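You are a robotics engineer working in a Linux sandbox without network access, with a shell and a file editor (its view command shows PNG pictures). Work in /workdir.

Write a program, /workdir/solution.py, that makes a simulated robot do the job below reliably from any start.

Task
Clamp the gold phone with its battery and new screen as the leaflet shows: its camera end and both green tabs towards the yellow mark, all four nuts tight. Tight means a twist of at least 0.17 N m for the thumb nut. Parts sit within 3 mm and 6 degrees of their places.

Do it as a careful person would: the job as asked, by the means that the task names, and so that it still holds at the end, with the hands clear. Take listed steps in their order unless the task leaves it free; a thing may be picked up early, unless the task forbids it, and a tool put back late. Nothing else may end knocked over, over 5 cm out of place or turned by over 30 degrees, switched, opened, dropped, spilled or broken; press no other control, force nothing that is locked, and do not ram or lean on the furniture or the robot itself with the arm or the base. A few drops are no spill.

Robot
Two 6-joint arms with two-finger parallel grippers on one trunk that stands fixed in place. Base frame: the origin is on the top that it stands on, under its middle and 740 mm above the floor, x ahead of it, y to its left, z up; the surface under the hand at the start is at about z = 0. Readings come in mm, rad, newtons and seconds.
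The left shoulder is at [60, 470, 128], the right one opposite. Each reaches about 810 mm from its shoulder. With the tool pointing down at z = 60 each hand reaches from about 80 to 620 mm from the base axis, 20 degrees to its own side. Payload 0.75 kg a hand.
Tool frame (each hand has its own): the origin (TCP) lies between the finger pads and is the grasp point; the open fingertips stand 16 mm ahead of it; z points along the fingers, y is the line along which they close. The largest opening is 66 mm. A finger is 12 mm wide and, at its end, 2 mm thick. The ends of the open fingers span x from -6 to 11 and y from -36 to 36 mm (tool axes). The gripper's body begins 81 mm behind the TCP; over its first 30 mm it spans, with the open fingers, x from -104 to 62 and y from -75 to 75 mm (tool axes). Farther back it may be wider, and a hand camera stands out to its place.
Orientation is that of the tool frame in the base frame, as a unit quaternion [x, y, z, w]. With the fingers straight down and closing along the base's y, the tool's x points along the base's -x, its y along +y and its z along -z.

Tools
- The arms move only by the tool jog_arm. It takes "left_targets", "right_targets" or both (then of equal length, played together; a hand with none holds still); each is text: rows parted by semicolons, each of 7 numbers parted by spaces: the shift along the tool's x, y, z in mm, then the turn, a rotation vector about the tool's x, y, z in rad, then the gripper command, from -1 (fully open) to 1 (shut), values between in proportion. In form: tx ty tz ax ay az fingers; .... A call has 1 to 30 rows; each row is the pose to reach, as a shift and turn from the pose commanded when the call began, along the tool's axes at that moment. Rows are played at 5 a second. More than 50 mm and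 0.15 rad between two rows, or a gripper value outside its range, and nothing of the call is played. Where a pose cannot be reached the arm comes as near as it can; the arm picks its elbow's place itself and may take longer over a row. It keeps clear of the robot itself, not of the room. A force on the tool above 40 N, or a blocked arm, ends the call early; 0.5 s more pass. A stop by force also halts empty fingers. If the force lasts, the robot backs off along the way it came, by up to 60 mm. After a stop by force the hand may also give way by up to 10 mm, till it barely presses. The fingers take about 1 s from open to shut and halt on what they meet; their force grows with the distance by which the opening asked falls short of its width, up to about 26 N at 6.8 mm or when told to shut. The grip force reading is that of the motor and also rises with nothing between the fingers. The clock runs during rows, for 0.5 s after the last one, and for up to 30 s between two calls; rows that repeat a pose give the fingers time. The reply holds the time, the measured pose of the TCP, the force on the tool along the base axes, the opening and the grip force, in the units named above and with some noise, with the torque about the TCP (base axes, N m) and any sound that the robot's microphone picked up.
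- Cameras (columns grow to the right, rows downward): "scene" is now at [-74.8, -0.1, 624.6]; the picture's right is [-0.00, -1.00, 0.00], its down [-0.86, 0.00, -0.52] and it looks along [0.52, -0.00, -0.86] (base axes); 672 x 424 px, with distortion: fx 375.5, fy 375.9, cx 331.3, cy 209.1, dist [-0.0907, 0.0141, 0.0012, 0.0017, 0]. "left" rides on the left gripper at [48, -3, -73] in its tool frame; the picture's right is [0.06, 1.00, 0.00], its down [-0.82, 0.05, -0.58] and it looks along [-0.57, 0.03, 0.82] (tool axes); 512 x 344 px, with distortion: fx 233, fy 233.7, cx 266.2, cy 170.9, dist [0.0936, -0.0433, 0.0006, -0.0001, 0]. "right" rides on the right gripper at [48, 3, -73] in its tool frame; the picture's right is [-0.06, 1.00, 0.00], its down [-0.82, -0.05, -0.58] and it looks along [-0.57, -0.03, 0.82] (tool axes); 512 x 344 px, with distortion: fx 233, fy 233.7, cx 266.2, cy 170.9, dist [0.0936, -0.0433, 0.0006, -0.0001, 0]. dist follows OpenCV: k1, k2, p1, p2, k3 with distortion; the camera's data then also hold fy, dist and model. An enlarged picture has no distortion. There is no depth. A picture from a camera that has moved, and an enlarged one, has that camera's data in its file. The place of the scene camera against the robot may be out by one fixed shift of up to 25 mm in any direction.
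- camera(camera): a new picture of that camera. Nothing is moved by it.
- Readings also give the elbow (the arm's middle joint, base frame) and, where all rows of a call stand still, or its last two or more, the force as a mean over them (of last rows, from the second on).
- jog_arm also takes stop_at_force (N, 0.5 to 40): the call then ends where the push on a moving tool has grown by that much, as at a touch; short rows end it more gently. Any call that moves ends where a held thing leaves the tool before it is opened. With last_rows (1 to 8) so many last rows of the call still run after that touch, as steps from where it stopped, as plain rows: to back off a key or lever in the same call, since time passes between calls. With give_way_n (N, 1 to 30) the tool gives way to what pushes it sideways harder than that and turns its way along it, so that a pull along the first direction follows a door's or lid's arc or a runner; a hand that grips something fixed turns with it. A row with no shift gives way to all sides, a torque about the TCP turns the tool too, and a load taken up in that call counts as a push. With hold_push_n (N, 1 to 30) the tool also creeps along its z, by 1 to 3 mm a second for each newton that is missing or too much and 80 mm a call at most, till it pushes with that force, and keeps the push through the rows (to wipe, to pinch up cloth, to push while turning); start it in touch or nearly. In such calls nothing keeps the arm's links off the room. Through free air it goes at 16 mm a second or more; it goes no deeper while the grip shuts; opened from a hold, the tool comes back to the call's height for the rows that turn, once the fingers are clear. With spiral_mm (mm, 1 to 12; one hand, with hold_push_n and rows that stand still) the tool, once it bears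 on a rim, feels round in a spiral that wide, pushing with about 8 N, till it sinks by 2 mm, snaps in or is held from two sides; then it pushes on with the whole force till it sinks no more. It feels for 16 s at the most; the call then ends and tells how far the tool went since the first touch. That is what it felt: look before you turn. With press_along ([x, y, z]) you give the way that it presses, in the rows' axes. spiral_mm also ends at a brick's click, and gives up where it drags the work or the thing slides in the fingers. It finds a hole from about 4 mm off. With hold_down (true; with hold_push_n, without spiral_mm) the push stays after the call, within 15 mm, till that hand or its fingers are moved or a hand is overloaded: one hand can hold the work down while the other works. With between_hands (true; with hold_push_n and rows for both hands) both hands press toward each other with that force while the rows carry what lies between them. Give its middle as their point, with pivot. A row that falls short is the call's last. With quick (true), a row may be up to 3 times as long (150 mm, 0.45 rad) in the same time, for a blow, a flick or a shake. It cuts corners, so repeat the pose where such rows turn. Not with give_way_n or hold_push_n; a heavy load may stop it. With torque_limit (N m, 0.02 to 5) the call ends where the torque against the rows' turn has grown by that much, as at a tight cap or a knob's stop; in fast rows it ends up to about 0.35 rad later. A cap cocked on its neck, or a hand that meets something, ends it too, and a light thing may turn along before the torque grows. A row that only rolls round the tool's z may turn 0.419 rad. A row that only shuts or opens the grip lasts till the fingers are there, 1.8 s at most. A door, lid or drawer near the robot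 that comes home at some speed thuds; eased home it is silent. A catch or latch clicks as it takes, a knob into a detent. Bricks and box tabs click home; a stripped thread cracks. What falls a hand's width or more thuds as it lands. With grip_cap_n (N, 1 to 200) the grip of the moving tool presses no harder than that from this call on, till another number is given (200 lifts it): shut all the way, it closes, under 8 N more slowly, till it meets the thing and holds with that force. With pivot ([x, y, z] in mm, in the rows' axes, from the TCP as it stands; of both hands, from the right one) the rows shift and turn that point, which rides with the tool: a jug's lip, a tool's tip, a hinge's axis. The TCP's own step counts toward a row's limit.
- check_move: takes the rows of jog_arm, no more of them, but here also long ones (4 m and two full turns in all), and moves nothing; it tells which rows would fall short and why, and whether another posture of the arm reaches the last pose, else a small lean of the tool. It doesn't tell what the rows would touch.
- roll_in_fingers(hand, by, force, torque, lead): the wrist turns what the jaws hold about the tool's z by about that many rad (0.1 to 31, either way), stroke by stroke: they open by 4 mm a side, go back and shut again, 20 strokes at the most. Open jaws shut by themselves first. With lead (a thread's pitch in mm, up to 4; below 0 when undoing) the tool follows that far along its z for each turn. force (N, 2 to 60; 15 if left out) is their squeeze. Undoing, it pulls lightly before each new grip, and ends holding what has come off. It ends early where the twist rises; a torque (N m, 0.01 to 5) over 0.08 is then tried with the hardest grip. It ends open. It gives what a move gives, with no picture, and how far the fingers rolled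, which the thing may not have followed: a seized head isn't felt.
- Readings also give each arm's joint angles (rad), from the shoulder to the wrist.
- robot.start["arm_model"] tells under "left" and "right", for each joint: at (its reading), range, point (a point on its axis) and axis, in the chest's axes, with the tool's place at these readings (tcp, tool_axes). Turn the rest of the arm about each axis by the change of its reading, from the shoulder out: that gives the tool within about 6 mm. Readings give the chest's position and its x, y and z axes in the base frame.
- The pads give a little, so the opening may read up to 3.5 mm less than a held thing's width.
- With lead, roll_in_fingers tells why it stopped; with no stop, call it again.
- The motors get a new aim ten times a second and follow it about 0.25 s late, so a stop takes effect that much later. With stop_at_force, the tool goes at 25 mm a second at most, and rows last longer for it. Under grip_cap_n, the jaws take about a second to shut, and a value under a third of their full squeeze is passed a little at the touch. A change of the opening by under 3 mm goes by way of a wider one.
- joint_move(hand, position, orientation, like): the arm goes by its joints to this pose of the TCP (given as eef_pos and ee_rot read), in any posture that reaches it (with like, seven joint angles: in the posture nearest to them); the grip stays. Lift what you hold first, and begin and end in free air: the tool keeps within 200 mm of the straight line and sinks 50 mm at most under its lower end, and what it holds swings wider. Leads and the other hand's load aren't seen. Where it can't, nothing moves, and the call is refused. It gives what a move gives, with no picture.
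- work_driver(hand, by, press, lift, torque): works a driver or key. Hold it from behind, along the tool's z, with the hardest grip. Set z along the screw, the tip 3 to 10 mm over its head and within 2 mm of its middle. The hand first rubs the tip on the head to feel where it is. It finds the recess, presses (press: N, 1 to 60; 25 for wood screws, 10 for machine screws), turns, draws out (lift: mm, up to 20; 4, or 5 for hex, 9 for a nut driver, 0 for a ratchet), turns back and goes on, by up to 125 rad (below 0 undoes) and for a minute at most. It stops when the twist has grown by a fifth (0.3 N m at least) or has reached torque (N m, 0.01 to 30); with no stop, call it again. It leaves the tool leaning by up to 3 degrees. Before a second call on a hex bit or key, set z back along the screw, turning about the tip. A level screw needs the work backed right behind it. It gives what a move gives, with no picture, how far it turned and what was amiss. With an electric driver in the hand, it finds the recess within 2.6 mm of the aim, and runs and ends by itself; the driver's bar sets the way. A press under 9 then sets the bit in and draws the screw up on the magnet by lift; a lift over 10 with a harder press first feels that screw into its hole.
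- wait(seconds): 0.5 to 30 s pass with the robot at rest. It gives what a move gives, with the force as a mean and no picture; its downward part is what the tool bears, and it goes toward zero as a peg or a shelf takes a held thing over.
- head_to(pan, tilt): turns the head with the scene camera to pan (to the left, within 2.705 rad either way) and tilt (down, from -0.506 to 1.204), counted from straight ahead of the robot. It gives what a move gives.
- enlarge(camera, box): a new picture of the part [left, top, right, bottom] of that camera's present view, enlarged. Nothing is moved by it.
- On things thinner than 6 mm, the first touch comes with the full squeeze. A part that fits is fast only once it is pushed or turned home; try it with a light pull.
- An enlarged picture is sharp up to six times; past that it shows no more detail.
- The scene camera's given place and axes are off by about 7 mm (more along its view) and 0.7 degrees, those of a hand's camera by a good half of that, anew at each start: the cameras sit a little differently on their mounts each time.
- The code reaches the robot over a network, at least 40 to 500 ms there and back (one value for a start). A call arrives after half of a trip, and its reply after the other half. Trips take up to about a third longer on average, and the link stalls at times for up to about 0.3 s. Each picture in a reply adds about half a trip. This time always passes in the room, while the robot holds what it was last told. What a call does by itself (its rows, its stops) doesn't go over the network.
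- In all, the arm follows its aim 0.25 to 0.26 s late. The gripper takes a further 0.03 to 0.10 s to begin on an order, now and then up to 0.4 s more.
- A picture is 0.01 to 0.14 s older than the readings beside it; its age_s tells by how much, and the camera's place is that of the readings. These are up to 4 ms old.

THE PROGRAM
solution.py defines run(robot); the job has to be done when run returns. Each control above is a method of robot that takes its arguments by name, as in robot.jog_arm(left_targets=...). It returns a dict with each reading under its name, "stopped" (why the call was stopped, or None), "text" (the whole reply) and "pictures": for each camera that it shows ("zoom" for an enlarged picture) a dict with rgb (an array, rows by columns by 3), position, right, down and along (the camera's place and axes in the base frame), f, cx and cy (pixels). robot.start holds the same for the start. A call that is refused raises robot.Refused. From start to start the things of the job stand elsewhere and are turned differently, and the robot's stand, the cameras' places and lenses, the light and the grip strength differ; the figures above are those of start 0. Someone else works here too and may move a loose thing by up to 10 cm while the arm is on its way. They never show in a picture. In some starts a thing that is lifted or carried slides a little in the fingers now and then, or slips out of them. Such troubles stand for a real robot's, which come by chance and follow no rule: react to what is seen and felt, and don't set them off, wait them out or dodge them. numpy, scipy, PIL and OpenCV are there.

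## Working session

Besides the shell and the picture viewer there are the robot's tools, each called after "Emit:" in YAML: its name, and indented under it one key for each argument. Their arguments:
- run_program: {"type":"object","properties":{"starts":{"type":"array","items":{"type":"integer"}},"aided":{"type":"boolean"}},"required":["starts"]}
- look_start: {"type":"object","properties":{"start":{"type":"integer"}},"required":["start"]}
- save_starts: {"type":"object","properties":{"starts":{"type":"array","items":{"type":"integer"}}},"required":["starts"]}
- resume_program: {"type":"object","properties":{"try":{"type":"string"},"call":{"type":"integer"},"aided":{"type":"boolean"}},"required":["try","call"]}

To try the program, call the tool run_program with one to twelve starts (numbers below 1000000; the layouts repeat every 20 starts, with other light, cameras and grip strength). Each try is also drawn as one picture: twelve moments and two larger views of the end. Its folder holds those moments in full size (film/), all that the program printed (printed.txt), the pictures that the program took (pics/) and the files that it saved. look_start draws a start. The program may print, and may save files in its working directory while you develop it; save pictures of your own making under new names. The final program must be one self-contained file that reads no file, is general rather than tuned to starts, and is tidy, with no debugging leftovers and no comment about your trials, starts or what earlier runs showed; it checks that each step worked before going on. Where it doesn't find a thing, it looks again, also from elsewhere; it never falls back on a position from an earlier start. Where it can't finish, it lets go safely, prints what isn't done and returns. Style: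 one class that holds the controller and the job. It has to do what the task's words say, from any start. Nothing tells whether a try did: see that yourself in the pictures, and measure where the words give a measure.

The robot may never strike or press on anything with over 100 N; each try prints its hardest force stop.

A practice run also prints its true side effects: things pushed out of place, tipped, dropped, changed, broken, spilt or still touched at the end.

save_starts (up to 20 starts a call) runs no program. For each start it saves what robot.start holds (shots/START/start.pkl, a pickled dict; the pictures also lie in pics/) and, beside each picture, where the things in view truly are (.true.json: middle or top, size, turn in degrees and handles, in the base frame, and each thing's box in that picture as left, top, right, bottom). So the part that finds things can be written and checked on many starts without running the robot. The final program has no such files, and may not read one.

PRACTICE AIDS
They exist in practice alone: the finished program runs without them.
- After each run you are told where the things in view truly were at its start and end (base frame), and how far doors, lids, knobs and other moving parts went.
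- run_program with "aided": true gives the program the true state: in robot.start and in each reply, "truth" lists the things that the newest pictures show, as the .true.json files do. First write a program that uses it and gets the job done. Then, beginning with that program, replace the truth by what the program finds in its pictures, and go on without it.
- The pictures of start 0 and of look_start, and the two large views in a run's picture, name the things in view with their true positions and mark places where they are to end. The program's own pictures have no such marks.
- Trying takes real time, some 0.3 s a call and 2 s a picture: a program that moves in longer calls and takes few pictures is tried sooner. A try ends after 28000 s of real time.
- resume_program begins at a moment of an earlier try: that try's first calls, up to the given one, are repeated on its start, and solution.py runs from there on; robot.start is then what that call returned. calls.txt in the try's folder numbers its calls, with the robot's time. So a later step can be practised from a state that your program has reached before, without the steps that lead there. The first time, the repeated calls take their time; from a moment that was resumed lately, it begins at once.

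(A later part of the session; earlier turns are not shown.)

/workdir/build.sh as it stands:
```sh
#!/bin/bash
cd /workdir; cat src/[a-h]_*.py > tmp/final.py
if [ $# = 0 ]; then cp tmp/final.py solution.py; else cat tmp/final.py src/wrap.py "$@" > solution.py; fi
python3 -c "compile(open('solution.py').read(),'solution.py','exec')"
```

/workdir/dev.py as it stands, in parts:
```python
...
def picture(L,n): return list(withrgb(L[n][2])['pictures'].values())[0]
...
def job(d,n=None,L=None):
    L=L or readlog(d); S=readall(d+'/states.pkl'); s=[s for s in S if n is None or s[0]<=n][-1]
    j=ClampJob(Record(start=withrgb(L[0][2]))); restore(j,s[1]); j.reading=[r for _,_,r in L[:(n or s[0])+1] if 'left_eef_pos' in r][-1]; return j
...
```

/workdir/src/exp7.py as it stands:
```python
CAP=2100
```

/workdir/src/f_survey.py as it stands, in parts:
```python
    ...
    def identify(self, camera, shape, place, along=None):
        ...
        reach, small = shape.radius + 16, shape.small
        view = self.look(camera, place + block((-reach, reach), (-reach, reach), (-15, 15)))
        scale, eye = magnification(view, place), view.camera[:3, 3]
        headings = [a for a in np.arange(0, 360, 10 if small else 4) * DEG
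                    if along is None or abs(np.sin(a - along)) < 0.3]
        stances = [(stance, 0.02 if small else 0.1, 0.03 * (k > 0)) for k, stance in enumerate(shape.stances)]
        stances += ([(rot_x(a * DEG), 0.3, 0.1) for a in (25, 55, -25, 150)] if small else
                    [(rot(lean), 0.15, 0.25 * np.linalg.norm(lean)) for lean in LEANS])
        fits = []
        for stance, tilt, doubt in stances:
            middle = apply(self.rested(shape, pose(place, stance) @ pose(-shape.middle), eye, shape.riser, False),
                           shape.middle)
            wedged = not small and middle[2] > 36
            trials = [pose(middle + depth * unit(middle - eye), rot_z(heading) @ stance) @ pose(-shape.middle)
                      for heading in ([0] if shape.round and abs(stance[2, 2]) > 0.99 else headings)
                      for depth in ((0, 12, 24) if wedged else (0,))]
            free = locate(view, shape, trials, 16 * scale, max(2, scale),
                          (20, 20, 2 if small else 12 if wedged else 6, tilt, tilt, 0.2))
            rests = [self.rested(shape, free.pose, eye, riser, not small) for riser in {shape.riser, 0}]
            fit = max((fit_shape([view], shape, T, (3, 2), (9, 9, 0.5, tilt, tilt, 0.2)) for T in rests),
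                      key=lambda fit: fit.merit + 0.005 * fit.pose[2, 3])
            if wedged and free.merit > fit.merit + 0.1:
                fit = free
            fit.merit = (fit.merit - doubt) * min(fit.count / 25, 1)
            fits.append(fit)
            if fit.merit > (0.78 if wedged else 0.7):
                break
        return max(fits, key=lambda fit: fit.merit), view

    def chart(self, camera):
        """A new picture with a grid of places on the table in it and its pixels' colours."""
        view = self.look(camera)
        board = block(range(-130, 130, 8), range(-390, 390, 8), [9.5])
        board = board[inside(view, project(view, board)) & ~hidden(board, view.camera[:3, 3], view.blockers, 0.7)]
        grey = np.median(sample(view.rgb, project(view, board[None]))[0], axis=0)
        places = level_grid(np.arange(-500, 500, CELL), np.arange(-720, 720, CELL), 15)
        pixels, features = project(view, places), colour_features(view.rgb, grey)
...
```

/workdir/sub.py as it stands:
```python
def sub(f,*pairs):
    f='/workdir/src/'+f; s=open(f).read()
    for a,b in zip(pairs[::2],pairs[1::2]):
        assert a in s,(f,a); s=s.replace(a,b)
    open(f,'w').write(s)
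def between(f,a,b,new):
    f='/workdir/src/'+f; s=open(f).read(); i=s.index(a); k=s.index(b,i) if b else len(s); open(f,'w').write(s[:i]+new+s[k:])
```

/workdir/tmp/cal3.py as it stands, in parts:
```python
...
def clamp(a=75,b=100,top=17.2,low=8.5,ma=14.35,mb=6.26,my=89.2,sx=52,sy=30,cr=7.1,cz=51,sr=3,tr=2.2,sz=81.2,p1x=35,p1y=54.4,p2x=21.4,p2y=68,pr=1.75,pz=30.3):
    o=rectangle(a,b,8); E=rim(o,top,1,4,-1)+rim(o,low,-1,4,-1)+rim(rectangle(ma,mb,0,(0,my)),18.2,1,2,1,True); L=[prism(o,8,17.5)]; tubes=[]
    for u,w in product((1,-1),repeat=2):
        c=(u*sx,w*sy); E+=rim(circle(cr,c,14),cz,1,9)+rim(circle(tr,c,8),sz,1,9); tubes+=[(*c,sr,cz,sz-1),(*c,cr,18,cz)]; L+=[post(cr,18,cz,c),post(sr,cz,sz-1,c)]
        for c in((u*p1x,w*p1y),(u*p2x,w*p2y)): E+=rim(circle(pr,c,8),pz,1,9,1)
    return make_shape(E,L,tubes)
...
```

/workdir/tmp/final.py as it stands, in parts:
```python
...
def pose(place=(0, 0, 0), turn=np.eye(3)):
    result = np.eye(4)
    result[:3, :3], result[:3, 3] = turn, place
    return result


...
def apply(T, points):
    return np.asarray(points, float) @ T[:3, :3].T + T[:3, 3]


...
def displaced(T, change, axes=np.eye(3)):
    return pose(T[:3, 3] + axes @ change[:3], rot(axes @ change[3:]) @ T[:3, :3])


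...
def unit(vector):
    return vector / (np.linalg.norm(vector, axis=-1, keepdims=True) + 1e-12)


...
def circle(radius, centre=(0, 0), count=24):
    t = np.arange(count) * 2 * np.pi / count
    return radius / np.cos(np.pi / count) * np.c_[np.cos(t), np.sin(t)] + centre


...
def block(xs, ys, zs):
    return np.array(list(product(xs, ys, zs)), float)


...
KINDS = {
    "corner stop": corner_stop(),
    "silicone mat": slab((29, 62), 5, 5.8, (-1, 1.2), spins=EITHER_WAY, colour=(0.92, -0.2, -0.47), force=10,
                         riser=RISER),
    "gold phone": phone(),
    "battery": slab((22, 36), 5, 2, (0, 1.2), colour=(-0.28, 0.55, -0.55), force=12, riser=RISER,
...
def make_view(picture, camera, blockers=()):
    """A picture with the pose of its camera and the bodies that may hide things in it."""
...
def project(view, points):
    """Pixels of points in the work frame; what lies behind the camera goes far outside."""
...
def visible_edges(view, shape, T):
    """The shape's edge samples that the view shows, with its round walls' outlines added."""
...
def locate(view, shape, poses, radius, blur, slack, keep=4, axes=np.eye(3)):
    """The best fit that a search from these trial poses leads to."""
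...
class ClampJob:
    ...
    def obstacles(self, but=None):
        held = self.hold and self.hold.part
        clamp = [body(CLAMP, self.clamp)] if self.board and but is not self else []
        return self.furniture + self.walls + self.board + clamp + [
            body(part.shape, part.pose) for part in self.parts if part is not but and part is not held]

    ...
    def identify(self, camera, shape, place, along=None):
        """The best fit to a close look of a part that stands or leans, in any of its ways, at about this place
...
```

```bash
cd /workdir && cat src/c_parts.py
```

```text
# ---------------------------------------------------------------- the parts
# A part's frame has its origin under its middle, with z up as it sits in the clamp.

HALF_TURN, FLIP = rot_z(np.pi), rot_y(np.pi)
EITHER_WAY = [np.eye(3), HALF_TURN, FLIP, FLIP @ HALF_TURN]
PAD = np.array([3.0, 0.0, TIP])
ANY_LEAN = (0, 15, 30, 45, 60, 75, 90, 135)
TIPS = [np.eye(3)] + [turn(a * DEG) for turn in (rot_x, rot_y) for a in (15, -15)]
BAY = -12.0


def grips(width, middle, extent, tips, leans=ANY_LEAN[:7], turn=np.eye(3), cost=0.0, pad=PAD):
    """Ways to take a part across its y axis (after the turn). The pads meet a face with this middle and
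    extent; tips: how far above the face's lower edge the fingertips end, the best first."""
    result = []
    for lean, side, (rank, tip) in product(sorted({*leans, *(-lean for lean in leans)}), (0, np.pi), enumerate(tips)):
        tool = rot_y(lean * DEG) @ pointing_down(side)
        place = middle + tool[:, 2] * (abs(tool[:, 2]) @ extent - tip)
        result.append(Record(pose=pose(turn=turn) @ pose(place, tool) @ pose(-np.array(pad)), width=width,
                             cost=cost + 0.5 * rank))
    return result


def make_kind(lumps, edges, tubes=(), spots=(), spins=(np.eye(3),), stances=(np.eye(3),), twin=HALF_TURN,
              patch=None, riser=0.0, drops=(), **more):
    """spins: the turns that leave it the same; twin: one that nearly does; stances: the ways it can stand;
    colour: that of a patch of this half size, as colour_features gives it; force: how hard to grip it;
    riser: the height of the block that it is likely to lie on; drops: pairs of a steep lean and the stance that
    it falls into from there."""
    shape = make_shape(lumps, edges, tubes, spots, stances=stances, riser=riser, drops=drops, **more)
    shape.twin, *shape.spins = (pose(shape.middle, turn) @ pose(-shape.middle) for turn in (twin, *spins))
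    shape.radius = np.linalg.norm(shape.points - shape.middle, axis=1).max()
    shape.patch = np.array(patch or np.ptp(shape.points, axis=0)[:2] / 2)
    shape.small, shape.round = shape.radius < 30, len(spins) > 4
    shape.landings = [(tip @ stance, stance) for stance, tip in product(stances, TIPS)] + list(drops)
    return shape


def corner_stop():
    def outline(leg):
        return np.array([(0.1, 0.1), (24.9, 0.1), (24.9, leg), (leg, leg), (leg, 24.9), (0.1, 24.9)]) - 12.5

    holes = ((6.8, -6.8), (-6.8, 6.8))
    edges = rim(outline(9.15), 28, 1, 1.5) + rim(outline(11), 0, -1, 1.5) + uprights(outline(11), 0, 24.2, 1.5)
    edges += line((12.5, -1.5, 24.2), (-1.5, -1.5, 24.2), (0, 1, 0), (0, 0.85, 0.5), 1.5)
    edges += line((-1.5, 12.5, 24.2), (-1.5, -1.5, 24.2), (1, 0, 0), (0.85, 0, 0.5), 1.5)
    edges += [row for hole in holes for row in rim(circle(2.7, hole, 10), 0, -1, polarity=-1, flat=True)]
    leg = np.vstack([block((-12.5, 12.5), (-12.5, -1.5), (0, 24.2)), block((-12.5, 12.5), (-12.5, -3.5), [28])])
    lying, ridge_up = (rot_x(90 * DEG), rot_y(-90 * DEG)), rot_x(90 * DEG) @ rot_z(-135 * DEG)
    across = partial(grips, 25, (-7, 0, 14), (5.5, 0, 14), (7, 11, 14), ANY_LEAN)
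    by_ridge = grips(28, (0, -14, 10), (4, 0, 4), (-3,), (0, 20, 40, 48), ridge_up.T, 1)
    return make_kind([leg, leg[:, [1, 0, 2]]], edges, spots=[((*hole, 0), (-7, -7, 0), -1, DARK) for hole in holes],
                     stances=[np.eye(3), *lying, FLIP, ridge_up], grips=across() + across(rot_z(90 * DEG)) + by_ridge,
                     drops=[(stance @ rot_z(a * DEG), stance) for stance, a in zip(lying, (-42, 42))],
                     colour=(0, 0, 0.35), force=20, twin=rot(unit(np.array([1, 1, 0])) * np.pi))


def slab(half, height, corner, tips, details=(), lumps=(), **more):
    outline = rectangle(half[0] - 0.1, half[1] - 0.25, corner)
    edges = rim(outline, height - 0.5, 1, 3) + rim(outline, 0.5, -1, 3) + list(details)
    extent, more["grips"] = (0, 0, height / 2), more.get("grips", [])
    for share, cost in ((0, 0), (-0.3, 2.5), (0.3, 2.5), (-0.65, 5), (0.65, 5)):
        more["grips"] += grips(2 * half[0], (share * half[1], 0, height / 2), extent, tips, ANY_LEAN[:3],
                               rot_z(90 * DEG), cost, (0.5, 0, TIP))
    return make_kind(lumps or [prism(outline, 0, height)], edges, **more)


def pattern(outline, z, polarity=0):
    return rim(outline, z, 1, 3, polarity, True)


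def phone():
    marks = pattern(rectangle(23.5, 37.45, 0, (0, BAY)), 8) + pattern(rectangle(25.9, 15.4, 0, (0, 43.4)), 8, -1)
    lumps = [block((-28.9, 28.9), ys, (0, top)) for ys, top in (((-61.7, 61.7), 3), ((-61.7, BAY - 37.5), 8),
                                                                ((BAY + 37.5, 61.7), 8))]
    lumps += [block((23.5 * side, 28.9 * side), (-61.7, 61.7), (0, 8)) for side in (1, -1)]
    return slab((29, 62), 8, 3, (1.5, 4), marks, lumps, colour=(0.17, -0.35, -0.2), force=20, riser=RISER,
                spots=[((x, y, 8), (x, -55, 8), 1, GREEN) for x in (-23.5, 23.5) for y in (31, 44)])


def cross_bar():
    holes = [row for y in (52, -52) for z, up in ((10, 1), (0, -1))
             for row in rim(circle(3.6, (0, y), 12), z, up, flat=True)]
    along = [grip for x in (-40, -18, 0, 18, 40)
             for grip in grips(20, (x, 0, 5), (0, 0, 5), (2, 4), ANY_LEAN[:4], rot_z(90 * DEG), (x / 28) ** 2)]
    return slab((10, 63), 10, 0, (), holes, spins=EITHER_WAY, stances=[np.eye(3), rot_y(90 * DEG)], grips=along,
                colour=(-0.46, 0.52, -0.65), force=20)


def pressure_plate():
    knob = rim(circle(8.85), 26.8, 1) + pattern(circle(8.85), 8, -1)
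    lumps = [prism(rectangle(28.9, 61.75, 5.5), 0, 8), post(9, 8, 27.5)]
    by_knob = [grip for turn in turns(12)[:6] for grip in grips(18, (0, 0, 18), (0, 0, 10), (3,), (0, 15), turn)]
    return slab((29, 62), 8, 5.5, (), knob, lumps, tubes=[(0, 0, 8.85, 8, 27.5)], spins=[np.eye(3), HALF_TURN],
                grips=by_knob, colour=(0, 0, -1.2), patch=(10, 10), force=200)


def ring():
    edges = rim(circle(9, count=36), 9.4, 1) + rim(circle(9, count=36), 0.6, -1)
    edges += rim(circle(3.45, count=16), 9.3, 1, flat=True) + rim(circle(3.45, count=16), 0.7, -1, flat=True)
    return make_kind([post(9, 0, 10)], edges, [(0, 0, 9, 0, 10)], spins=turns(24) + [turn @ FLIP for turn in turns(24)],
                     stances=[np.eye(3), rot_x(90 * DEG)], colour=(0.47, -0.75, -0.3), force=20,
                     grips=grips(18, (0, 0, 5), (0, 0, 5), (1.5, 3.5)))


def thumb_nut():
    edges = rim(circle(12, count=36), 13.7, 1) + rim(circle(12, count=36), 4.7, -1) + rim(circle(6.7), 0.7, -1)
    edges += rim(circle(3.2, count=16), 13.7, 1, flat=True) + rim(circle(4.1, count=16), 0.7, -1, flat=True)
    return make_kind([post(12, 4.7, 14), post(6.7, 0, 4.7)], edges, [(0, 0, 12, 4.7, 13.7)], spins=turns(24),
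                     stances=[np.eye(3), rot_x(90 * DEG), FLIP], colour=(0.22, -0.85, -0.5), force=20, twin=FLIP,
                     grips=grips(24, (0, 0, 9), (0, 0, 5), (0, 3), ANY_LEAN, pad=(0.5, 0, TIP)))


KINDS = {
    "corner stop": corner_stop(),
    "silicone mat": slab((29, 62), 5, 5.8, (-1, 1.2), spins=EITHER_WAY, colour=(0.92, -0.2, -0.47), force=10,
                         riser=RISER),
    "gold phone": phone(),
    "battery": slab((22, 36), 5, 2, (0, 1.2), colour=(-0.28, 0.55, -0.55), force=12, riser=RISER,
                    spots=[((0, 31.5, 5), (0, -33, 5), 1, GREEN)]),
    "new screen": slab((29, 62), 3, 5.8, (-2.5, -0.7, 0.7), pattern(rectangle(24.6, 47, 0, (0, -1.1)), 3, -1),
                       colour=(0, 0, -1.15), patch=(25, 47), force=12, riser=RISER,
                       spots=[((-17.5, 53.5, 3), (17.5, -54, 3), 1, GREEN)]),
    "foam pad": slab((29, 62), 8, 5.8, (1.5, 3.5), spins=EITHER_WAY, colour=(-0.6, -0.42, -0.29), force=6,
                     riser=RISER),
    "pressure plate": pressure_plate(),
    "cross bar": cross_bar(),
    "buffer ring": ring(),
    "thumb nut": thumb_nut(),
}


def make_steps():
    """The leaflet's steps: a part, its seat on the clamp, how far above that it must fit in, how low the
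    fingertips can follow it and how far above its seat it comes to rest on a thread."""
    steps = [("corner stop", pose((27.8 * u, 60.7 * v, PLATE_TOP), turn), PIN_TOP)
             for (u, v), turn in zip(QUARTERS, turns(4))]
    steps += [("silicone mat", pose((0, 0, 20)), 48), ("gold phone", pose((0, 0, 25)), 48),
              ("battery", pose((0, BAY, 28)), 33), ("new screen", pose((0, 0, 33)), 48),
              ("foam pad", pose((0, 0, 36)), 48), ("pressure plate", pose((0, 0, 44)), 48)]
    steps += [("cross bar", pose((0, y, COLLAR_TOP), rot_z(90 * DEG)), STUD_TOP) for y in (-30, 30)]
    steps += [("buffer ring", pose((*stud, COLLAR_TOP + 10)), STUD_TOP) for stud in STUDS]
    steps += [("thumb nut", pose((*STUDS[k], COLLAR_TOP + 20)), STUD_TOP) for k in (0, 2, 1, 3)]
    floors = {"silicone mat": 26, "gold phone": 26, "battery": 33.6, "new screen": 33.6, "foam pad": 36.6}
    return [Record(kind=kind, seat=seat, entry=top - seat[2, 3], floor=floors.get(kind, seat[2, 3] + 0.5),
                   lead_in=6 * (kind == "thumb nut")) for kind, seat, top in steps]


STEPS = make_steps()
STARTED, IN_PLACE, TIGHT = range(3)


def standing(shape, place, turn):
    """The pose of a part, turned this way, that touches the ground with its middle over the place."""
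    T = pose(turn=turn) @ pose(-shape.middle)
    return pose(place - UP * apply(T, shape.points)[:, 2].min()) @ T
```

```bash
cd /workdir && cat tmp/cases.py; cat tmp/t6.py; grep -n "LEANS" src/*.py
```

```text
from dev import *
import re
TN={'gold phone':'gold phone body','battery':'blue battery'}
def cases(run,kinds):
    out=[]
    for d in sorted(glob.glob(f'runs/{run:03d}_start*')):
        L=None
        for l in open(d+'/dev.txt'):
            m=re.match(r'\[(\d+) \d+s [^\]]*\] *ident (\w+) ([a-z ]+) \[(.*)\] up (\S+) merit (\S+)',l)
            if m and m[3] in kinds and int(m[1])>62:
                L=L or readlog(d); n=int(m[1]); T=[x for k in range(n,0,-1) for x in L[k][2].get('truth') or [] if x['name']==TN.get(m[3],m[3])][0]
                out.append(Record(d=d,L=L,n=n,cam=m[2],kind=m[3],at=np.array(m[4].split(),float),up=float(m[5]),merit=float(m[6]),true=T))
    return out
if __name__=='__main__':
    last=None; ims=[]
    for c in cases(27,list(KINDS)[1:6]):
        key=(c.d,c.kind,tuple(np.round(np.array(c.true['centre'])/3)))
        if key!=last:
            print(f"\n{c.d[-2:]} {c.n} {c.kind[-6:]} true {np.array(c.true['centre']).astype(int)} t{c.true['tilt']}:",end=''); k=0
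            im=cv2.resize(picture(c.L,c.n)['rgb'],(336,212),interpolation=cv2.INTER_AREA); cv2.putText(im,f'{c.d[-2:]} {c.n}',(4,20),0,.7,(255,255,0),2); ims.append(im)
        last=key; k+=1
        if k<4: print(f" {c.cam[0]}{c.at.astype(int)}t{np.degrees(np.arccos(c.up)):.0f}m{c.merit}".replace('  ',' '),end='')
    grid(ims,5); print(c.true)
from tmp.cases import *
import sys
from multiprocessing import Pool
C=cases(27,list(KINDS)[1:6]); seen={}; S=[]
for c in C:
    key=(c.d,c.kind,c.cam,tuple(np.round(np.array(c.true['centre'])/4)))
    j=job(c.d,c.n,c.L); c.mid=apply(j.origin,c.true['centre'])
    if np.hypot(*c.mid[:2])>90 or np.hypot(*(c.at-c.true['centre'])[:2])>45: continue
    seen[key]=seen.get(key,0)+1
    if seen[key]<=(1 if c.cam=='scene' else 2): S.append(c)
def one(i):
    c=S[i]; j=job(c.d,c.n,c.L); j.hold=None; j.clamp=np.eye(4); j.parts=[p for p in j.parts if p.kind!=c.kind]
    T=j.scene.camera if c.cam=='scene' else j.tool(c.cam)@j.mount[c.cam]
    v=make_view(picture(c.L,c.n),T,j.obstacles()+([] if c.cam=='scene' else j.hand_bodies(c.cam,j.tool(c.cam))[:1])); j.look=lambda *a,**k:v
    eye=T[:3,3]; place=eye+(c.mid-eye)*(eye[2]-15)/(eye[2]-c.mid[2])+(3,-3,0); sh=KINDS[c.kind]
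    t=time.time(); f,_=j.identify(c.cam,sh,place,None if c.kind=='battery' else 0.0)
    k=[s.kind for s in STEPS].index(c.kind); v.blockers=v.blockers
    g=refit(v,sh,STEPS[k].seat,4,SEATED_SLACK)
    return f"{c.d[-2:]} {c.n} {c.cam[0]} {c.kind[-6:]} true{c.mid.round().astype(int)}t{c.true['tilt']} old m{c.merit} new m{f.merit:.2f} {(apply(f.pose,sh.middle)-c.mid).round().astype(int)} t{np.degrees(np.arccos(f.pose[2,2])):.0f} {time.time()-t:.0f}s seat m{g.merit:.2f} {deg(deviation(STEPS[k].seat,g.pose)).round().astype(int)}".replace('  ',' ')
if __name__=='__main__':
    for r in Pool(2).map(one,range(len(S))): print(r)
src/e_control.py:8:LEANS = [np.array([x, y, 0]) * sign * DEG for x, y in ((9, 0), (0, 12), (0, 28), (22, 0), (0, 45), (16, 25), (16, -25))
src/f_survey.py:22:                    [(rot(lean), 0.15, 0.25 * np.linalg.norm(lean)) for lean in LEANS])
```

```bash
cd /workdir && cat src/d_pictures.py
```

```text
# ---------------------------------------------------------------- pictures

def make_view(picture, camera, blockers=()):
    """A picture with the pose of its camera and the bodies that may hide things in it."""
    smooth = cv2.GaussianBlur(picture["rgb"].astype(np.float32), (0, 0), 0.7)
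    return Record(rgb=smooth, image=np.sqrt(smooth + 8), camera=camera, blockers=list(blockers), slopes={},
                  size=np.array(smooth.shape[1::-1]), centre=np.array([picture["cx"], picture["cy"]]),
                  focal=np.array([picture["f"], picture.get("fy", picture["f"])]),
                  distortion=np.array(picture.get("dist", np.zeros(5)), float))


def stated_pose(picture):
    axes = np.array([picture["right"], picture["down"], picture["along"]], float).T
    return pose(picture["position"], rot(rotvec(axes)))


def project(view, points):
    """Pixels of points in the work frame; what lies behind the camera goes far outside."""
    local = apply(inverse(view.camera), points)
    depth = np.maximum(local[..., 2], 1.0)
    x, y = local[..., 0] / depth, local[..., 1] / depth
    k1, k2, p1, p2 = view.distortion[:4]
    r2 = np.minimum(x * x + y * y, 2.2)
    gain = 1 + k1 * r2 + k2 * r2 * r2
    pixels = np.stack([x * gain + 2 * p1 * x * y + p2 * (r2 + 2 * x * x),
                       y * gain + p1 * (r2 + 2 * y * y) + 2 * p2 * x * y], -1) * view.focal + view.centre
    return np.where(local[..., 2:] > 10, pixels, -1e4)


def ray_hit(view, pixel, height):
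    """Where the ray of a pixel meets a level plane (lens distortion left out)."""
    ray = view.camera[:3, :3] @ np.r_[(pixel - view.centre) / view.focal, 1]
    return view.camera[:3, 3] + ray * (height - view.camera[2, 3]) / ray[2]


def magnification(view, point):
    """Pixels to a millimetre at this point."""
    return view.focal[0] / max(apply(inverse(view.camera), point)[2], 20)


def inside(view, pixels, border=3):
    return ((pixels > border) & (pixels < view.size - 1 - border)).all(-1)


def sample(image, pixels):
    pixels = pixels.astype(np.float32)
    return cv2.remap(image, pixels[..., 0], pixels[..., 1], cv2.INTER_LINEAR, borderMode=cv2.BORDER_REPLICATE)


def hidden(points, eye, bodies, grow):
    """Which points have one of the bodies, grown by so much, between them and the eye."""
    result = np.zeros(len(points), bool)
    middle = points.sum(0) / max(len(points), 1)
    way, spread = unit(eye - middle), np.linalg.norm(points - middle, axis=1).max(initial=0)
    for other in bodies:
        offset = (other.low + other.high) / 2 - middle
        apart = np.linalg.norm(offset - way * max(offset @ way, 0)) - np.linalg.norm(other.high - other.low) / 2
        for solid in other.solids if apart < spread + 1 else ():
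            enter, leave = passage(points, eye - points, solid, grow)
            result |= np.maximum(enter, 0) < np.minimum(leave, 1)
    return result


def in_sight(view, shape, T, points):
    """Which of these points of a shape the view shows."""
    eye, placed = view.camera[:3, 3], apply(T, points)
    own = Record(solids=shape.solids, low=shape.points.min(0), high=shape.points.max(0))
    return (inside(view, project(view, placed)) & ~hidden(points, apply(inverse(T), eye), [own], -0.5)
            & ~hidden(placed, eye, view.blockers, 0.7))


def visible_edges(view, shape, T):
    """The shape's edge samples that the view shows, with its round walls' outlines added."""
    eye = apply(inverse(T), view.camera[:3, 3])
    edges = shape.edges
    toward = unit(eye - edges[:, :3])
    facing = np.maximum((toward * edges[:, 6:9]).sum(1), (toward * edges[:, 9:12]).sum(1))
    edges = [edges[facing > 0.1]]
    for x, y, radius, z0, z1 in shape.tubes:
        dx, dy = eye[:2] - (x, y)
        for side in (1, -1) if np.hypot(dx, dy) > 1.5 * radius else ():
            normal = rot_z(np.arctan2(dy, dx) + side * np.arccos(radius / np.hypot(dx, dy)))[:, 0]
            foot = radius * normal + (x, y, 0)
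            edges.append(line(foot + UP * (z0 + 1), foot + UP * (z1 - 1), normal, normal, 2))
    edges = np.vstack(edges)
    return edges[in_sight(view, shape, T, edges[:, :3])]


def outline_normals(view, edges, T):
    pixels = project(view, apply(T, edges[:, :3]))
    along = unit(project(view, apply(T, edges[:, :3] + 0.3 * edges[:, 3:6])) - pixels)
    outward = project(view, apply(T, edges[:, :3] + 0.3 * edges[:, 9:12])) - pixels
    normals = np.c_[along[:, 1], -along[:, 0]]
    return pixels, normals * np.where((outward * normals).sum(1) < 0, -1, 1)[:, None]


def edge_strength(change, polarity):
    return np.where(polarity * change.sum(-1) > 0, 0, np.linalg.norm(change, axis=-1))


def match_edges(view, edges, T, reach):
    """For each sample the nearest clear edge within reach pixels: its place, normal and weight."""
    pixels, normals = outline_normals(view, edges, T)
    steps = np.arange(-reach - 1.5, reach + 1.6, 0.5)
    across = pixels[:, None] + steps[None, :, None] * normals[:, None]
    along = (normals[:, ::-1] * (1, -1))[:, None]
    profile = np.mean([sample(view.image, across + k * along) for k in (-1.5, -0.5, 0.5, 1.5)], axis=0)
    strength, steps = edge_strength(profile[:, 2:] - profile[:, :-2], edges[:, 12:]), steps[1:-1]
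    middle = strength[:, 1:-1]
    peaks = (middle >= strength[:, 2:]) & (middle > strength[:, :-2])
    merit = peaks * np.minimum(middle, 1.2) * np.exp(-0.75 * (steps[1:-1] / reach) ** 2)
    best, rows = merit.argmax(1) + 1, np.arange(len(edges))
    a, b, c = (strength[rows, best + k] for k in (-1, 0, 1))
    offset = steps[best] + np.clip(0.25 * (a - c) / np.minimum(a - 2 * b + c, -1e-6), -0.5, 0.5)
    weight = np.clip((b - 0.12) / 0.25, 0, 1) * (merit.max(1) > 0)
    return pixels + offset[:, None] * normals, normals, weight


def spot_evidence(view, shape, T):
    """From 1 if the shape's marks show where this pose has them to -1 if they don't; 0 if unseen."""
    votes = []
    for mark, plain, up, colour in shape.spots:
        points = np.array([mark, plain], float)
        facing = up * unit(apply(inverse(T), view.camera[:3, 3]) - mark)[2] > 0.2
        if facing and in_sight(view, shape, T, points).all():
            patch = apply(T, points[:, None] + block((-1.2, 0, 1.2), (-1.2, 0, 1.2), [0]))
            marked, unmarked = (sample(view.image, project(view, patch)) @ colour).max(1)
            votes.append(np.clip(marked - unmarked - 1, -1, 1))
    return np.mean(votes or 0)


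def fit_shape(views, shape, T, reaches, slack, prior=None, axes=np.eye(3)):
    """Refine a pose on the pictures' edges, sought within these reaches (pixels) in turn. slack:
    how far it may lie from the prior, along and about the axes. The score is the share of edges found."""
    prior = T if prior is None else prior
    stiffness = np.diag(1 / np.square(slack))
    for reach in reaches:
        seen = [(view, visible_edges(view, shape, T)) for view in views]
        seen = [(view, edges) for view, edges in seen if len(edges) >= 12]
        if not seen:
            return Record(pose=T, score=0.0, merit=0.0, count=0.0, information=stiffness)
        matches = [match_edges(view, edges, T, reach) for view, edges in seen]
        targets, normals, weight = (np.concatenate(column) for column in zip(*matches))
        for _ in range(3):
            trials = [T] + [displaced(T, nudge * 1e-3, axes) for nudge in np.eye(6)]
            pixels = np.hstack([project(view, np.array([apply(trial, edges[:, :3]) for trial in trials]))
                                for view, edges in seen])
            miss = ((targets - pixels[0]) * normals).sum(1)
            jacobian = ((pixels[1:] - pixels[0]) * normals).sum(2).T / 1e-3
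            trusted = 0.3 * jacobian.T * weight / (1 + (miss / (0.35 * reach)) ** 2) ** 2
            step = np.linalg.solve(trusted @ jacobian + stiffness,
                                   trusted @ miss + stiffness @ deviation(T, prior, axes))
            T = displaced(T, step, axes)
    found = weight * np.exp(-((miss - jacobian @ step) / (0.5 * reaches[-1])) ** 2)
    return Record(pose=T, score=found.mean(), count=found.sum(), information=trusted @ jacobian,
                  merit=found.mean() + 0.2 * spot_evidence(views[0], shape, T))


def search_shape(view, shape, poses, radius, blur, keep):
    """Slide each trial pose over the picture by up to radius pixels; return the best few."""
    if blur not in view.slopes:
        soft = cv2.GaussianBlur(view.image, (0, 0), blur) * (blur / 8)
        view.slopes[blur] = [cv2.Sobel(soft, -1, *order) for order in ((1, 0), (0, 1))]
    grid = np.linspace(-radius, radius, 2 * int(radius / blur / 1.2) + 3)
    shifts = np.array([shift for shift in product(grid, grid) if np.hypot(*shift) <= radius * 1.1])
    results = []
    for T in poses:
        edges = visible_edges(view, shape, T)
        if len(edges) < 12:
            continue
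        edges = edges[np.linspace(0, len(edges) - 1, min(len(edges), 110)).astype(int)]
        pixels, normals = outline_normals(view, edges, T)
        slid = pixels + shifts[:, None]
        change = sum(sample(slope, slid) * normals[:, [k]] for k, slope in enumerate(view.slopes[blur]))
        merit = (np.tanh(edge_strength(change, edges[:, 12]) / 0.9) * inside(view, slid)).mean(1)
        anchor = apply(T, edges[:, :3].mean(0))
        pixel = project(view, anchor)
        move = ray_hit(view, pixel + shifts[merit.argmax()], anchor[2]) - ray_hit(view, pixel, anchor[2])
        results.append((merit.max(), pose(move) @ T))
    return [T for _, T in sorted(results, key=lambda result: -result[0])[:keep]]


def polish(view, shape, best, reaches, slack, axes):
    """Fit again from beside, before and behind, since a fit can lock on to a neighbouring edge."""
    size = 7 / magnification(view, apply(best.pose, shape.middle))
    depth = unit(apply(best.pose, shape.middle) - view.camera[:3, 3]) * min(2 * max(slack[:3]), 3 * size)
    nudges = [np.zeros(3), depth, -depth] + [turn[:, 0] * size for turn in turns(4)]
    while best.score < 0.85:
        again = max((fit_shape([view], shape, pose(nudge) @ best.pose, reaches, slack, best.pose, axes)
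                     for nudge in nudges), key=lambda fit: fit.merit)
        if again.merit < best.merit + 0.02:
            break
        best = again
    return best


def locate(view, shape, poses, radius, blur, slack, keep=4, axes=np.eye(3)):
    """The best fit that a search from these trial poses leads to."""
    reaches = [reach for reach in (12, 8, 5, 3) if reach <= 3 * blur] + [2, 2]
    best = Record(pose=poses[0], score=0.0, merit=0.0, count=0.0)
    for T in search_shape(view, shape, poses, radius, blur, keep):
        best = max(best, fit_shape([view], shape, T, reaches, slack, axes=axes), key=lambda fit: fit.merit)
    while True:
        again = fit_shape([view], shape, best.pose, reaches[:1] + reaches, slack, axes=axes)
        if again.merit < best.merit + 0.02:
            return best
        best = again


def refit(view, shape, T, doubt, slack, axes=np.eye(3), either_way=False):
    """Fit a part that may lie so many mm from this pose and, if either_way, may lie the other way round."""
    scale = magnification(view, apply(T, shape.middle))
    reaches = (max(3 * scale // 2, 4), 4, 3, 2, 2)
    axis = axes[:, np.argmax(slack[3:])] * max(slack[3:])
    trials = [displaced(T, np.r_[axes[:, 2] * slack[2] * depth, axis * k])
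              for depth, k in product((0, -1.6, 1.6), np.linspace(-1.5, 1.5, 7))]
    fit = fit_shape([view], shape, T, reaches, slack, axes=axes)
    found = locate(view, shape, trials, doubt * scale, max(2, scale), slack, 6, axes)
    fit = polish(view, shape, found if found.score > fit.score + 0.04 else fit, reaches[1:], slack, axes)
    if either_way and fit.merit < 0.9:
        twin = refit(view, shape, fit.pose @ shape.twin, 4, slack, axes)
        return twin if twin.merit > fit.merit + (0.04 if shape.round else 0.12) else fit
    return fit


def peaks(response, places, spacing, count):
    """The places of a map's highest values, with the values, at least spacing apart."""
    response, result = response.copy(), []
    for _ in range(count):
        best = np.unravel_index(response.argmax(), response.shape)
        result.append((places[best], response[best]))
        response[np.linalg.norm(places - places[best], axis=-1) < spacing] = -np.inf
    return result


def colour_features(rgb, grey):
    """Red against green, blue against green and brightness, as logarithms against this grey."""
    red, green, blue = np.moveaxis(np.log((rgb + 10) / (grey + 10)), -1, 0)
    return np.stack([red - green, blue - green, (red + green + blue) / 3], -1)


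def likeness(features, colour):
    """From 0 to 1: how much more the pixels look like this colour than like the board, table or clamp."""
    own, *others = (np.square((features - c) / (0.14, 0.16, 0.22)).sum(-1)
                    for c in (colour, (0, 0, 0), TABLE_BLUE, (0, 0.07, -0.56)))
    return (np.exp(-own / 10) * (1 + np.tanh((np.min(others, axis=0) - own) / 2)) / 2).astype(np.float32)


def silhouettes(view, bodies):
    mask = np.zeros(view.rgb.shape[:2], np.uint8)
    for other in bodies:
        pixels = project(view, other.points)
        pixels = pixels[pixels[:, 0] > -1e4]
        if len(pixels):
            cv2.fillConvexPoly(mask, cv2.convexHull(pixels.round().astype(np.int32)), 1)
    return mask


def colour_share(view, grey, shape, T):
    """How much of a part's patch of colour shows within its outline in the picture."""
    mask = silhouettes(view, [body(shape, T)]) > 0
    share = likeness(colour_features(view.rgb[mask], grey), shape.colour).sum() / max(mask.sum(), 1)
    return share * np.prod(np.ptp(shape.points, axis=0)[:2] / 2 / shape.patch) ** 0.6


def best_patch(seen, half, cell):
    """The cell and heading at which a rectangle of this half size takes in most of a map, and its border least."""
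    span = np.arange(-(max(half) + 24) // cell, (max(half) + 24) // cell + 1) * cell
    options = []
    for heading in np.arange(0, np.pi, 10 * DEG) if max(half) > 30 else [0]:
        offset = abs(level_grid(span, span, 0) @ rot_z(heading))[..., :2]
        outside, weight = (offset - half).max(-1), 1 - 0.1 * np.square(offset / half).sum(-1)
        response = cv2.filter2D(seen, -1, np.float32(weight * (outside < 2) - 0.5 * ((outside > 4) & (outside < 13))))
        options.append((response.max(), np.unravel_index(response.argmax(), seen.shape), heading))
    return max(options)[1:]


def level_grid(xs, ys, z):
    return np.stack(np.meshgrid(xs, ys, [z]), -1)[:, :, 0].astype(float)
```

```bash
cd /workdir && sed -i 's/cases(27,/cases(28,/' tmp/t6.py && grep -n "def displaced" -A6 src/a_core.py && grep -n "def deviation" -A5 src/a_core.py && nproc && time python3 -m tmp.t6 | cut -c1-110
```

```text
74:def displaced(T, change, axes=np.eye(3)):
75-    return pose(T[:3, 3] + axes @ change[:3], rot(axes @ change[3:]) @ T[:3, :3])
76-
77-
78-def raised(T, height):
79-    return pose((0, 0, height)) @ T
80-
69:def deviation(T, other, axes=np.eye(3)):
70-    """The shift and turn from one pose to the other, along and about these axes."""
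71-    return np.r_[(other[:3, 3] - T[:3, 3]) @ axes, rotvec(other[:3, :3] @ T[:3, :3].T) @ axes]
72-
73-
74-def displaced(T, change, axes=np.eye(3)):
2
72 307 s phone true[-17 27 44]t15 old m0.5 new m0.66 [-3 1 8] t13 10s seat m0.58 [-4 -3 -3 -1 0 -1]
72 361 s phone true[-15 13 42]t13 old m0.59 new m0.60 [-9 -3 16] t12 10s seat m0.60 [-5 0 -1 0 3 0]
73 218 s ne mat true[-1 35 42]t18 old m0.94 new m0.94 [ 3 -3 -1] t17 1s seat m0.28 [ 0 0 0 1 0 -1]
76 223 s ne mat true[-1 27 43]t18 old m0.85 new m0.77 [ 6  8 -15] t18 2s seat m0.19 [-6 -1 1 -1 -2 -2]
76 235 s ne mat true[ 0 10 39]t15 old m0.91 new m0.64 [-6 3 2] t15 9s seat m0.27 [-4 0 4 0 0 -1]
76 262 s phone true[-4 23 47]t38 old m0.47 new m0.45 [-9 4 4] t42 11s seat m0.62 [-4 0 -3 1 0 1]
77 195 s ne mat true[-3 3 48]t30 old m0.83 new m0.83 [1 2 1] t30 7s seat m0.35 [ 3 3 0 4 0 -1]
77 207 s ne mat true[-2 2 36]t13 old m0.96 new m0.96 [1 2 0] t13 1s seat m0.43 [ 0 5 -4 -3 -1 0]
77 246 s phone true[-7 4 52]t0 old m0.96 new m0.96 [1 2 0] t0 1s seat m0.28 [ 0 0 0 -1 -3 0]
77 258 s phone true[-4 -3 39]t21 old m0.71 new m0.71 [-6 3 0] t2 11s seat m0.69 [-5 -1 3 0 0 0]
78 242 s ne mat true[ 6 10 36]t14 old m0.95 new m0.92 [-6 3 1] t14 2s seat m0.29 [ 0 0 0 1 0 -1]
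78 321 s screen true[ 7 6 41]t7 old m1.12 new m1.12 [-6 3 3] t7 1s seat m0.53 [ 5 0 3 4 -1 -1]
79 249 s ne mat true[-6 6 35]t13 old m0.92 new m0.92 [ 6 -2 0] t12 1s seat m0.39 [ 1 5 -4 -3 -1 0]
79 289 s phone true[-17 57 48]t44 old m0.31 new m0.51 [ 4 -1 2] t45 12s seat m0.16 [-4 3 -3 -1 0 -1]
79 317 l phone true[-16 55 47]t43 old m0.53 new m0.64 [ 5 -2 3] t46 10s seat m0.33 [-1 3 -4 -2 1 0]
79 318 l phone true[-16 55 47]t43 old m0.53 new m0.61 [ -1 -2 -10] t15 10s seat m0.32 [-2 4 -4 -2 1 -1]
81 199 s ne mat true[-6 19 37]t14 old m0.94 new m0.95 [ 7 -6 1] t14 1s seat m0.29 [ 0 -1 -1 1 -1 -1]
81 238 s phone true[-12 12 52]t0 old m0.49 new m0.98 [ 7 -6 0] t0 2s seat m0.93 [4 8 9 0 2 0]
81 284 s screen true[-7 34 44]t9 old m1.11 new m1.11 [ 7 -7 0] t9 1s seat m0.70 [ 4 -1 0 6 -1 -2]
81 338 s am pad true[-2 49 50]t9 old m0.86 new m0.91 [ 7 -7 1] t10 1s seat m0.48 [-7 -1 -3 0 1 0]
82 186 s ne mat true[-3 36 41]t18 old m0.9 new m0.87 [-1 -1 4] t18 1s seat m0.23 [-2 -1 3 2 0 -1]
82 199 s ne mat true[-2 26 38]t16 old m0.9 new m0.90 [ 1 -1 1] t15 2s seat m0.25 [-3 0 2 2 -1 -1]
82 308 s ne mat true[-2 30 39]t17 old m0.82 new m0.82 [-10  0 18] t16 1s seat m0.23 [-2 -2 3 2 0 -1]
82 320 s ne mat true[-2 16 37]t15 old m0.94 new m0.93 [-1 -1 3] t15 1s seat m0.32 [-1 0 -1 0 -2 -1]
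83 221 s phone true[ 2 3 40]t11 old m0.53 new m0.80 [-3 2 0] t11 6s seat m0.54 [0 5 3 4 0 0]
real	1m6.405s
user	1m59.467s
sys	0m0.582s
```

```bash
cd /workdir && python3 - <<'E'
from sub import sub
sub('f_survey.py',
"""        fits = []
        for stance, tilt, doubt in stances:""",
"""        fits, among = [], not small and np.hypot(*(place - self.clamp[:3, 3])[:2]) < 130
        for stance, tilt, doubt in stances:""",
"""            fit.merit = (fit.merit - doubt) * min(fit.count / 25, 1)
            fits.append(fit)
            if fit.merit > (0.78 if wedged else 0.7):
                break
        return max(fits, key=lambda fit: fit.merit), view
""",
"""            fit.merit = (fit.merit - doubt) * min(fit.count / 25, 1)
            fits.append(fit)
            if fit.merit > (0.85 if among else 0.7):
                return fit, view
        fits.sort(key=lambda fit: -fit.merit)
        for fit in fits[:3] if among else ():
            way = unit(apply(fit.pose, shape.middle) - eye)
            trials = [displaced(fit.pose, np.r_[depth * way, lean]) for depth in (-9, 0, 9)
                      for lean in block((-0.2, 0, 0.2), (-0.3, 0, 0.3), (-0.1, 0, 0.1))]
            fits.append(locate(view, shape, trials, 8 * scale, max(2, scale), (20, 20, 8, 0.15, 0.15, 0.15), 6))
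            fits[-1].merit = (fits[-1].merit - 0.12) * min(fits[-1].count / 25, 1)
        return max(fits, key=lambda fit: fit.merit), view
""")
E
./build.sh src/exp7.py; time python3 -m tmp.t6 | cut -c1-90
```

```text
72 307 s phone true[-17 27 44]t15 old m0.5 new m0.86 [2 0 1] t17 13s seat m0.58 [-4 -3 -3 
72 361 s phone true[-15 13 42]t13 old m0.59 new m0.86 [ 3 -1 1] t13 14s seat m0.60 [-5 0 -
73 218 s ne mat true[-1 35 42]t18 old m0.94 new m0.94 [ 3 -3 -1] t17 1s seat m0.28 [ 0 0 0
76 223 s ne mat true[-1 27 43]t18 old m0.85 new m0.85 [-4 4 0] t17 4s seat m0.19 [-6 -1 1 
76 235 s ne mat true[ 0 10 39]t15 old m0.91 new m0.84 [-5 3 1] t15 11s seat m0.27 [-4 0 4 
76 262 s phone true[-4 23 47]t38 old m0.47 new m0.53 [-8 4 4] t41 15s seat m0.62 [-4 0 -3 
77 195 s ne mat true[-3 3 48]t30 old m0.83 new m0.85 [1 2 0] t30 11s seat m0.35 [ 3 3 0 4 
77 207 s ne mat true[-2 2 36]t13 old m0.96 new m0.96 [1 2 0] t13 1s seat m0.43 [ 0 5 -4 -3
77 246 s phone true[-7 4 52]t0 old m0.96 new m0.96 [1 2 0] t0 1s seat m0.28 [ 0 0 0 -1 -3 
77 258 s phone true[-4 -3 39]t21 old m0.71 new m0.71 [-6 3 0] t2 14s seat m0.69 [-5 -1 3 0
78 242 s ne mat true[ 6 10 36]t14 old m0.95 new m0.92 [-6 3 1] t14 2s seat m0.29 [ 0 0 0 1
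78 321 s screen true[ 7 6 41]t7 old m1.12 new m1.12 [-6 3 3] t7 1s seat m0.53 [ 5 0 3 4 -1
79 249 s ne mat true[-6 6 35]t13 old m0.92 new m0.92 [ 6 -2 0] t12 1s seat m0.39 [ 1 5 -4 
79 289 s phone true[-17 57 48]t44 old m0.31 new m0.59 [ 3 -1 3] t45 15s seat m0.16 [-4 3 -
79 317 l phone true[-16 55 47]t43 old m0.53 new m0.72 [ 5 -2 3] t46 13s seat m0.33 [-1 3 -
79 318 l phone true[-16 55 47]t43 old m0.53 new m0.68 [ 5 -2 2] t44 12s seat m0.32 [-2 4 -
81 199 s ne mat true[-6 19 37]t14 old m0.94 new m0.95 [ 7 -6 1] t14 1s seat m0.29 [ 0 -1 -
81 238 s phone true[-12 12 52]t0 old m0.49 new m0.98 [ 7 -6 0] t0 2s seat m0.93 [4 8 9 0 2
81 284 s screen true[-7 34 44]t9 old m1.11 new m1.11 [ 7 -7 0] t9 1s seat m0.70 [ 4 -1 0 6
81 338 s am pad true[-2 49 50]t9 old m0.86 new m0.91 [ 7 -7 1] t10 1s seat m0.48 [-7 -1 -3
82 186 s ne mat true[-3 36 41]t18 old m0.9 new m0.87 [-1 -1 4] t18 1s seat m0.23 [-2 -1 3 
82 199 s ne mat true[-2 26 38]t16 old m0.9 new m0.90 [ 1 -1 1] t15 2s seat m0.25 [-3 0 2 2
82 308 s ne mat true[-2 30 39]t17 old m0.82 new m0.82 [-10  0 18] t16 10s seat m0.23 [-2 -
82 320 s ne mat true[-2 16 37]t15 old m0.94 new m0.93 [-1 -1 3] t15 1s seat m0.32 [-1 0 -1
83 221 s phone true[ 2 3 40]t11 old m0.53 new m0.80 [-3 2 0] t11 13s seat m0.54 [0 5 3 4 0
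real	1m29.846s
user	2m46.836s
sys	0m0.628s
```

```bash
cd /workdir && cat > tmp/t10.py <<'E'
from tmp.t6 import *
import dev
c=[c for c in S if c.d.endswith('77') and c.n==258][0]
j=job(c.d,c.n,c.L); j.hold=None; j.clamp=np.eye(4); j.parts=[p for p in j.parts if p.kind!=c.kind]
T=j.scene.camera; v=make_view(picture(c.L,c.n),T,j.obstacles()); j.look=lambda *a,**k:v
eye=T[:3,3]; place=eye+(c.mid-eye)*(eye[2]-15)/(eye[2]-c.mid[2])+(3,-3,0); sh=KINDS[c.kind]
f,_=j.identify(c.cam,sh,place,0.0); print(f.merit,f.score,f.pose.round(2),c.true)
im=picture(c.L,c.n)['rgb'].copy(); px=project(v,apply(f.pose,visible_edges(v,sh,f.pose)[:,:3]))
for p in px: cv2.circle(im,tuple(p.round().astype(int)),1,(255,0,255),-1)
cv2.imwrite('tmp/a.png',im[...,::-1])
E
python3 -m tmp.t10
```

```text
0.7058722243258332 0.5444666371294831 [[ 1.    0.02  0.02 -9.91]
 [-0.02  1.    0.02 -0.79]
 [-0.02 -0.02  1.   34.69]
 [ 0.    0.    0.    1.  ]] {'name': 'gold phone body', 'centre': [320.0, 50.0, 39.0], 'size': [124.0, 58.0, 8.0], 'yaw': -90.0, 'tilt': 21, 'foot_top_z': [25.0, 53.0]}
```

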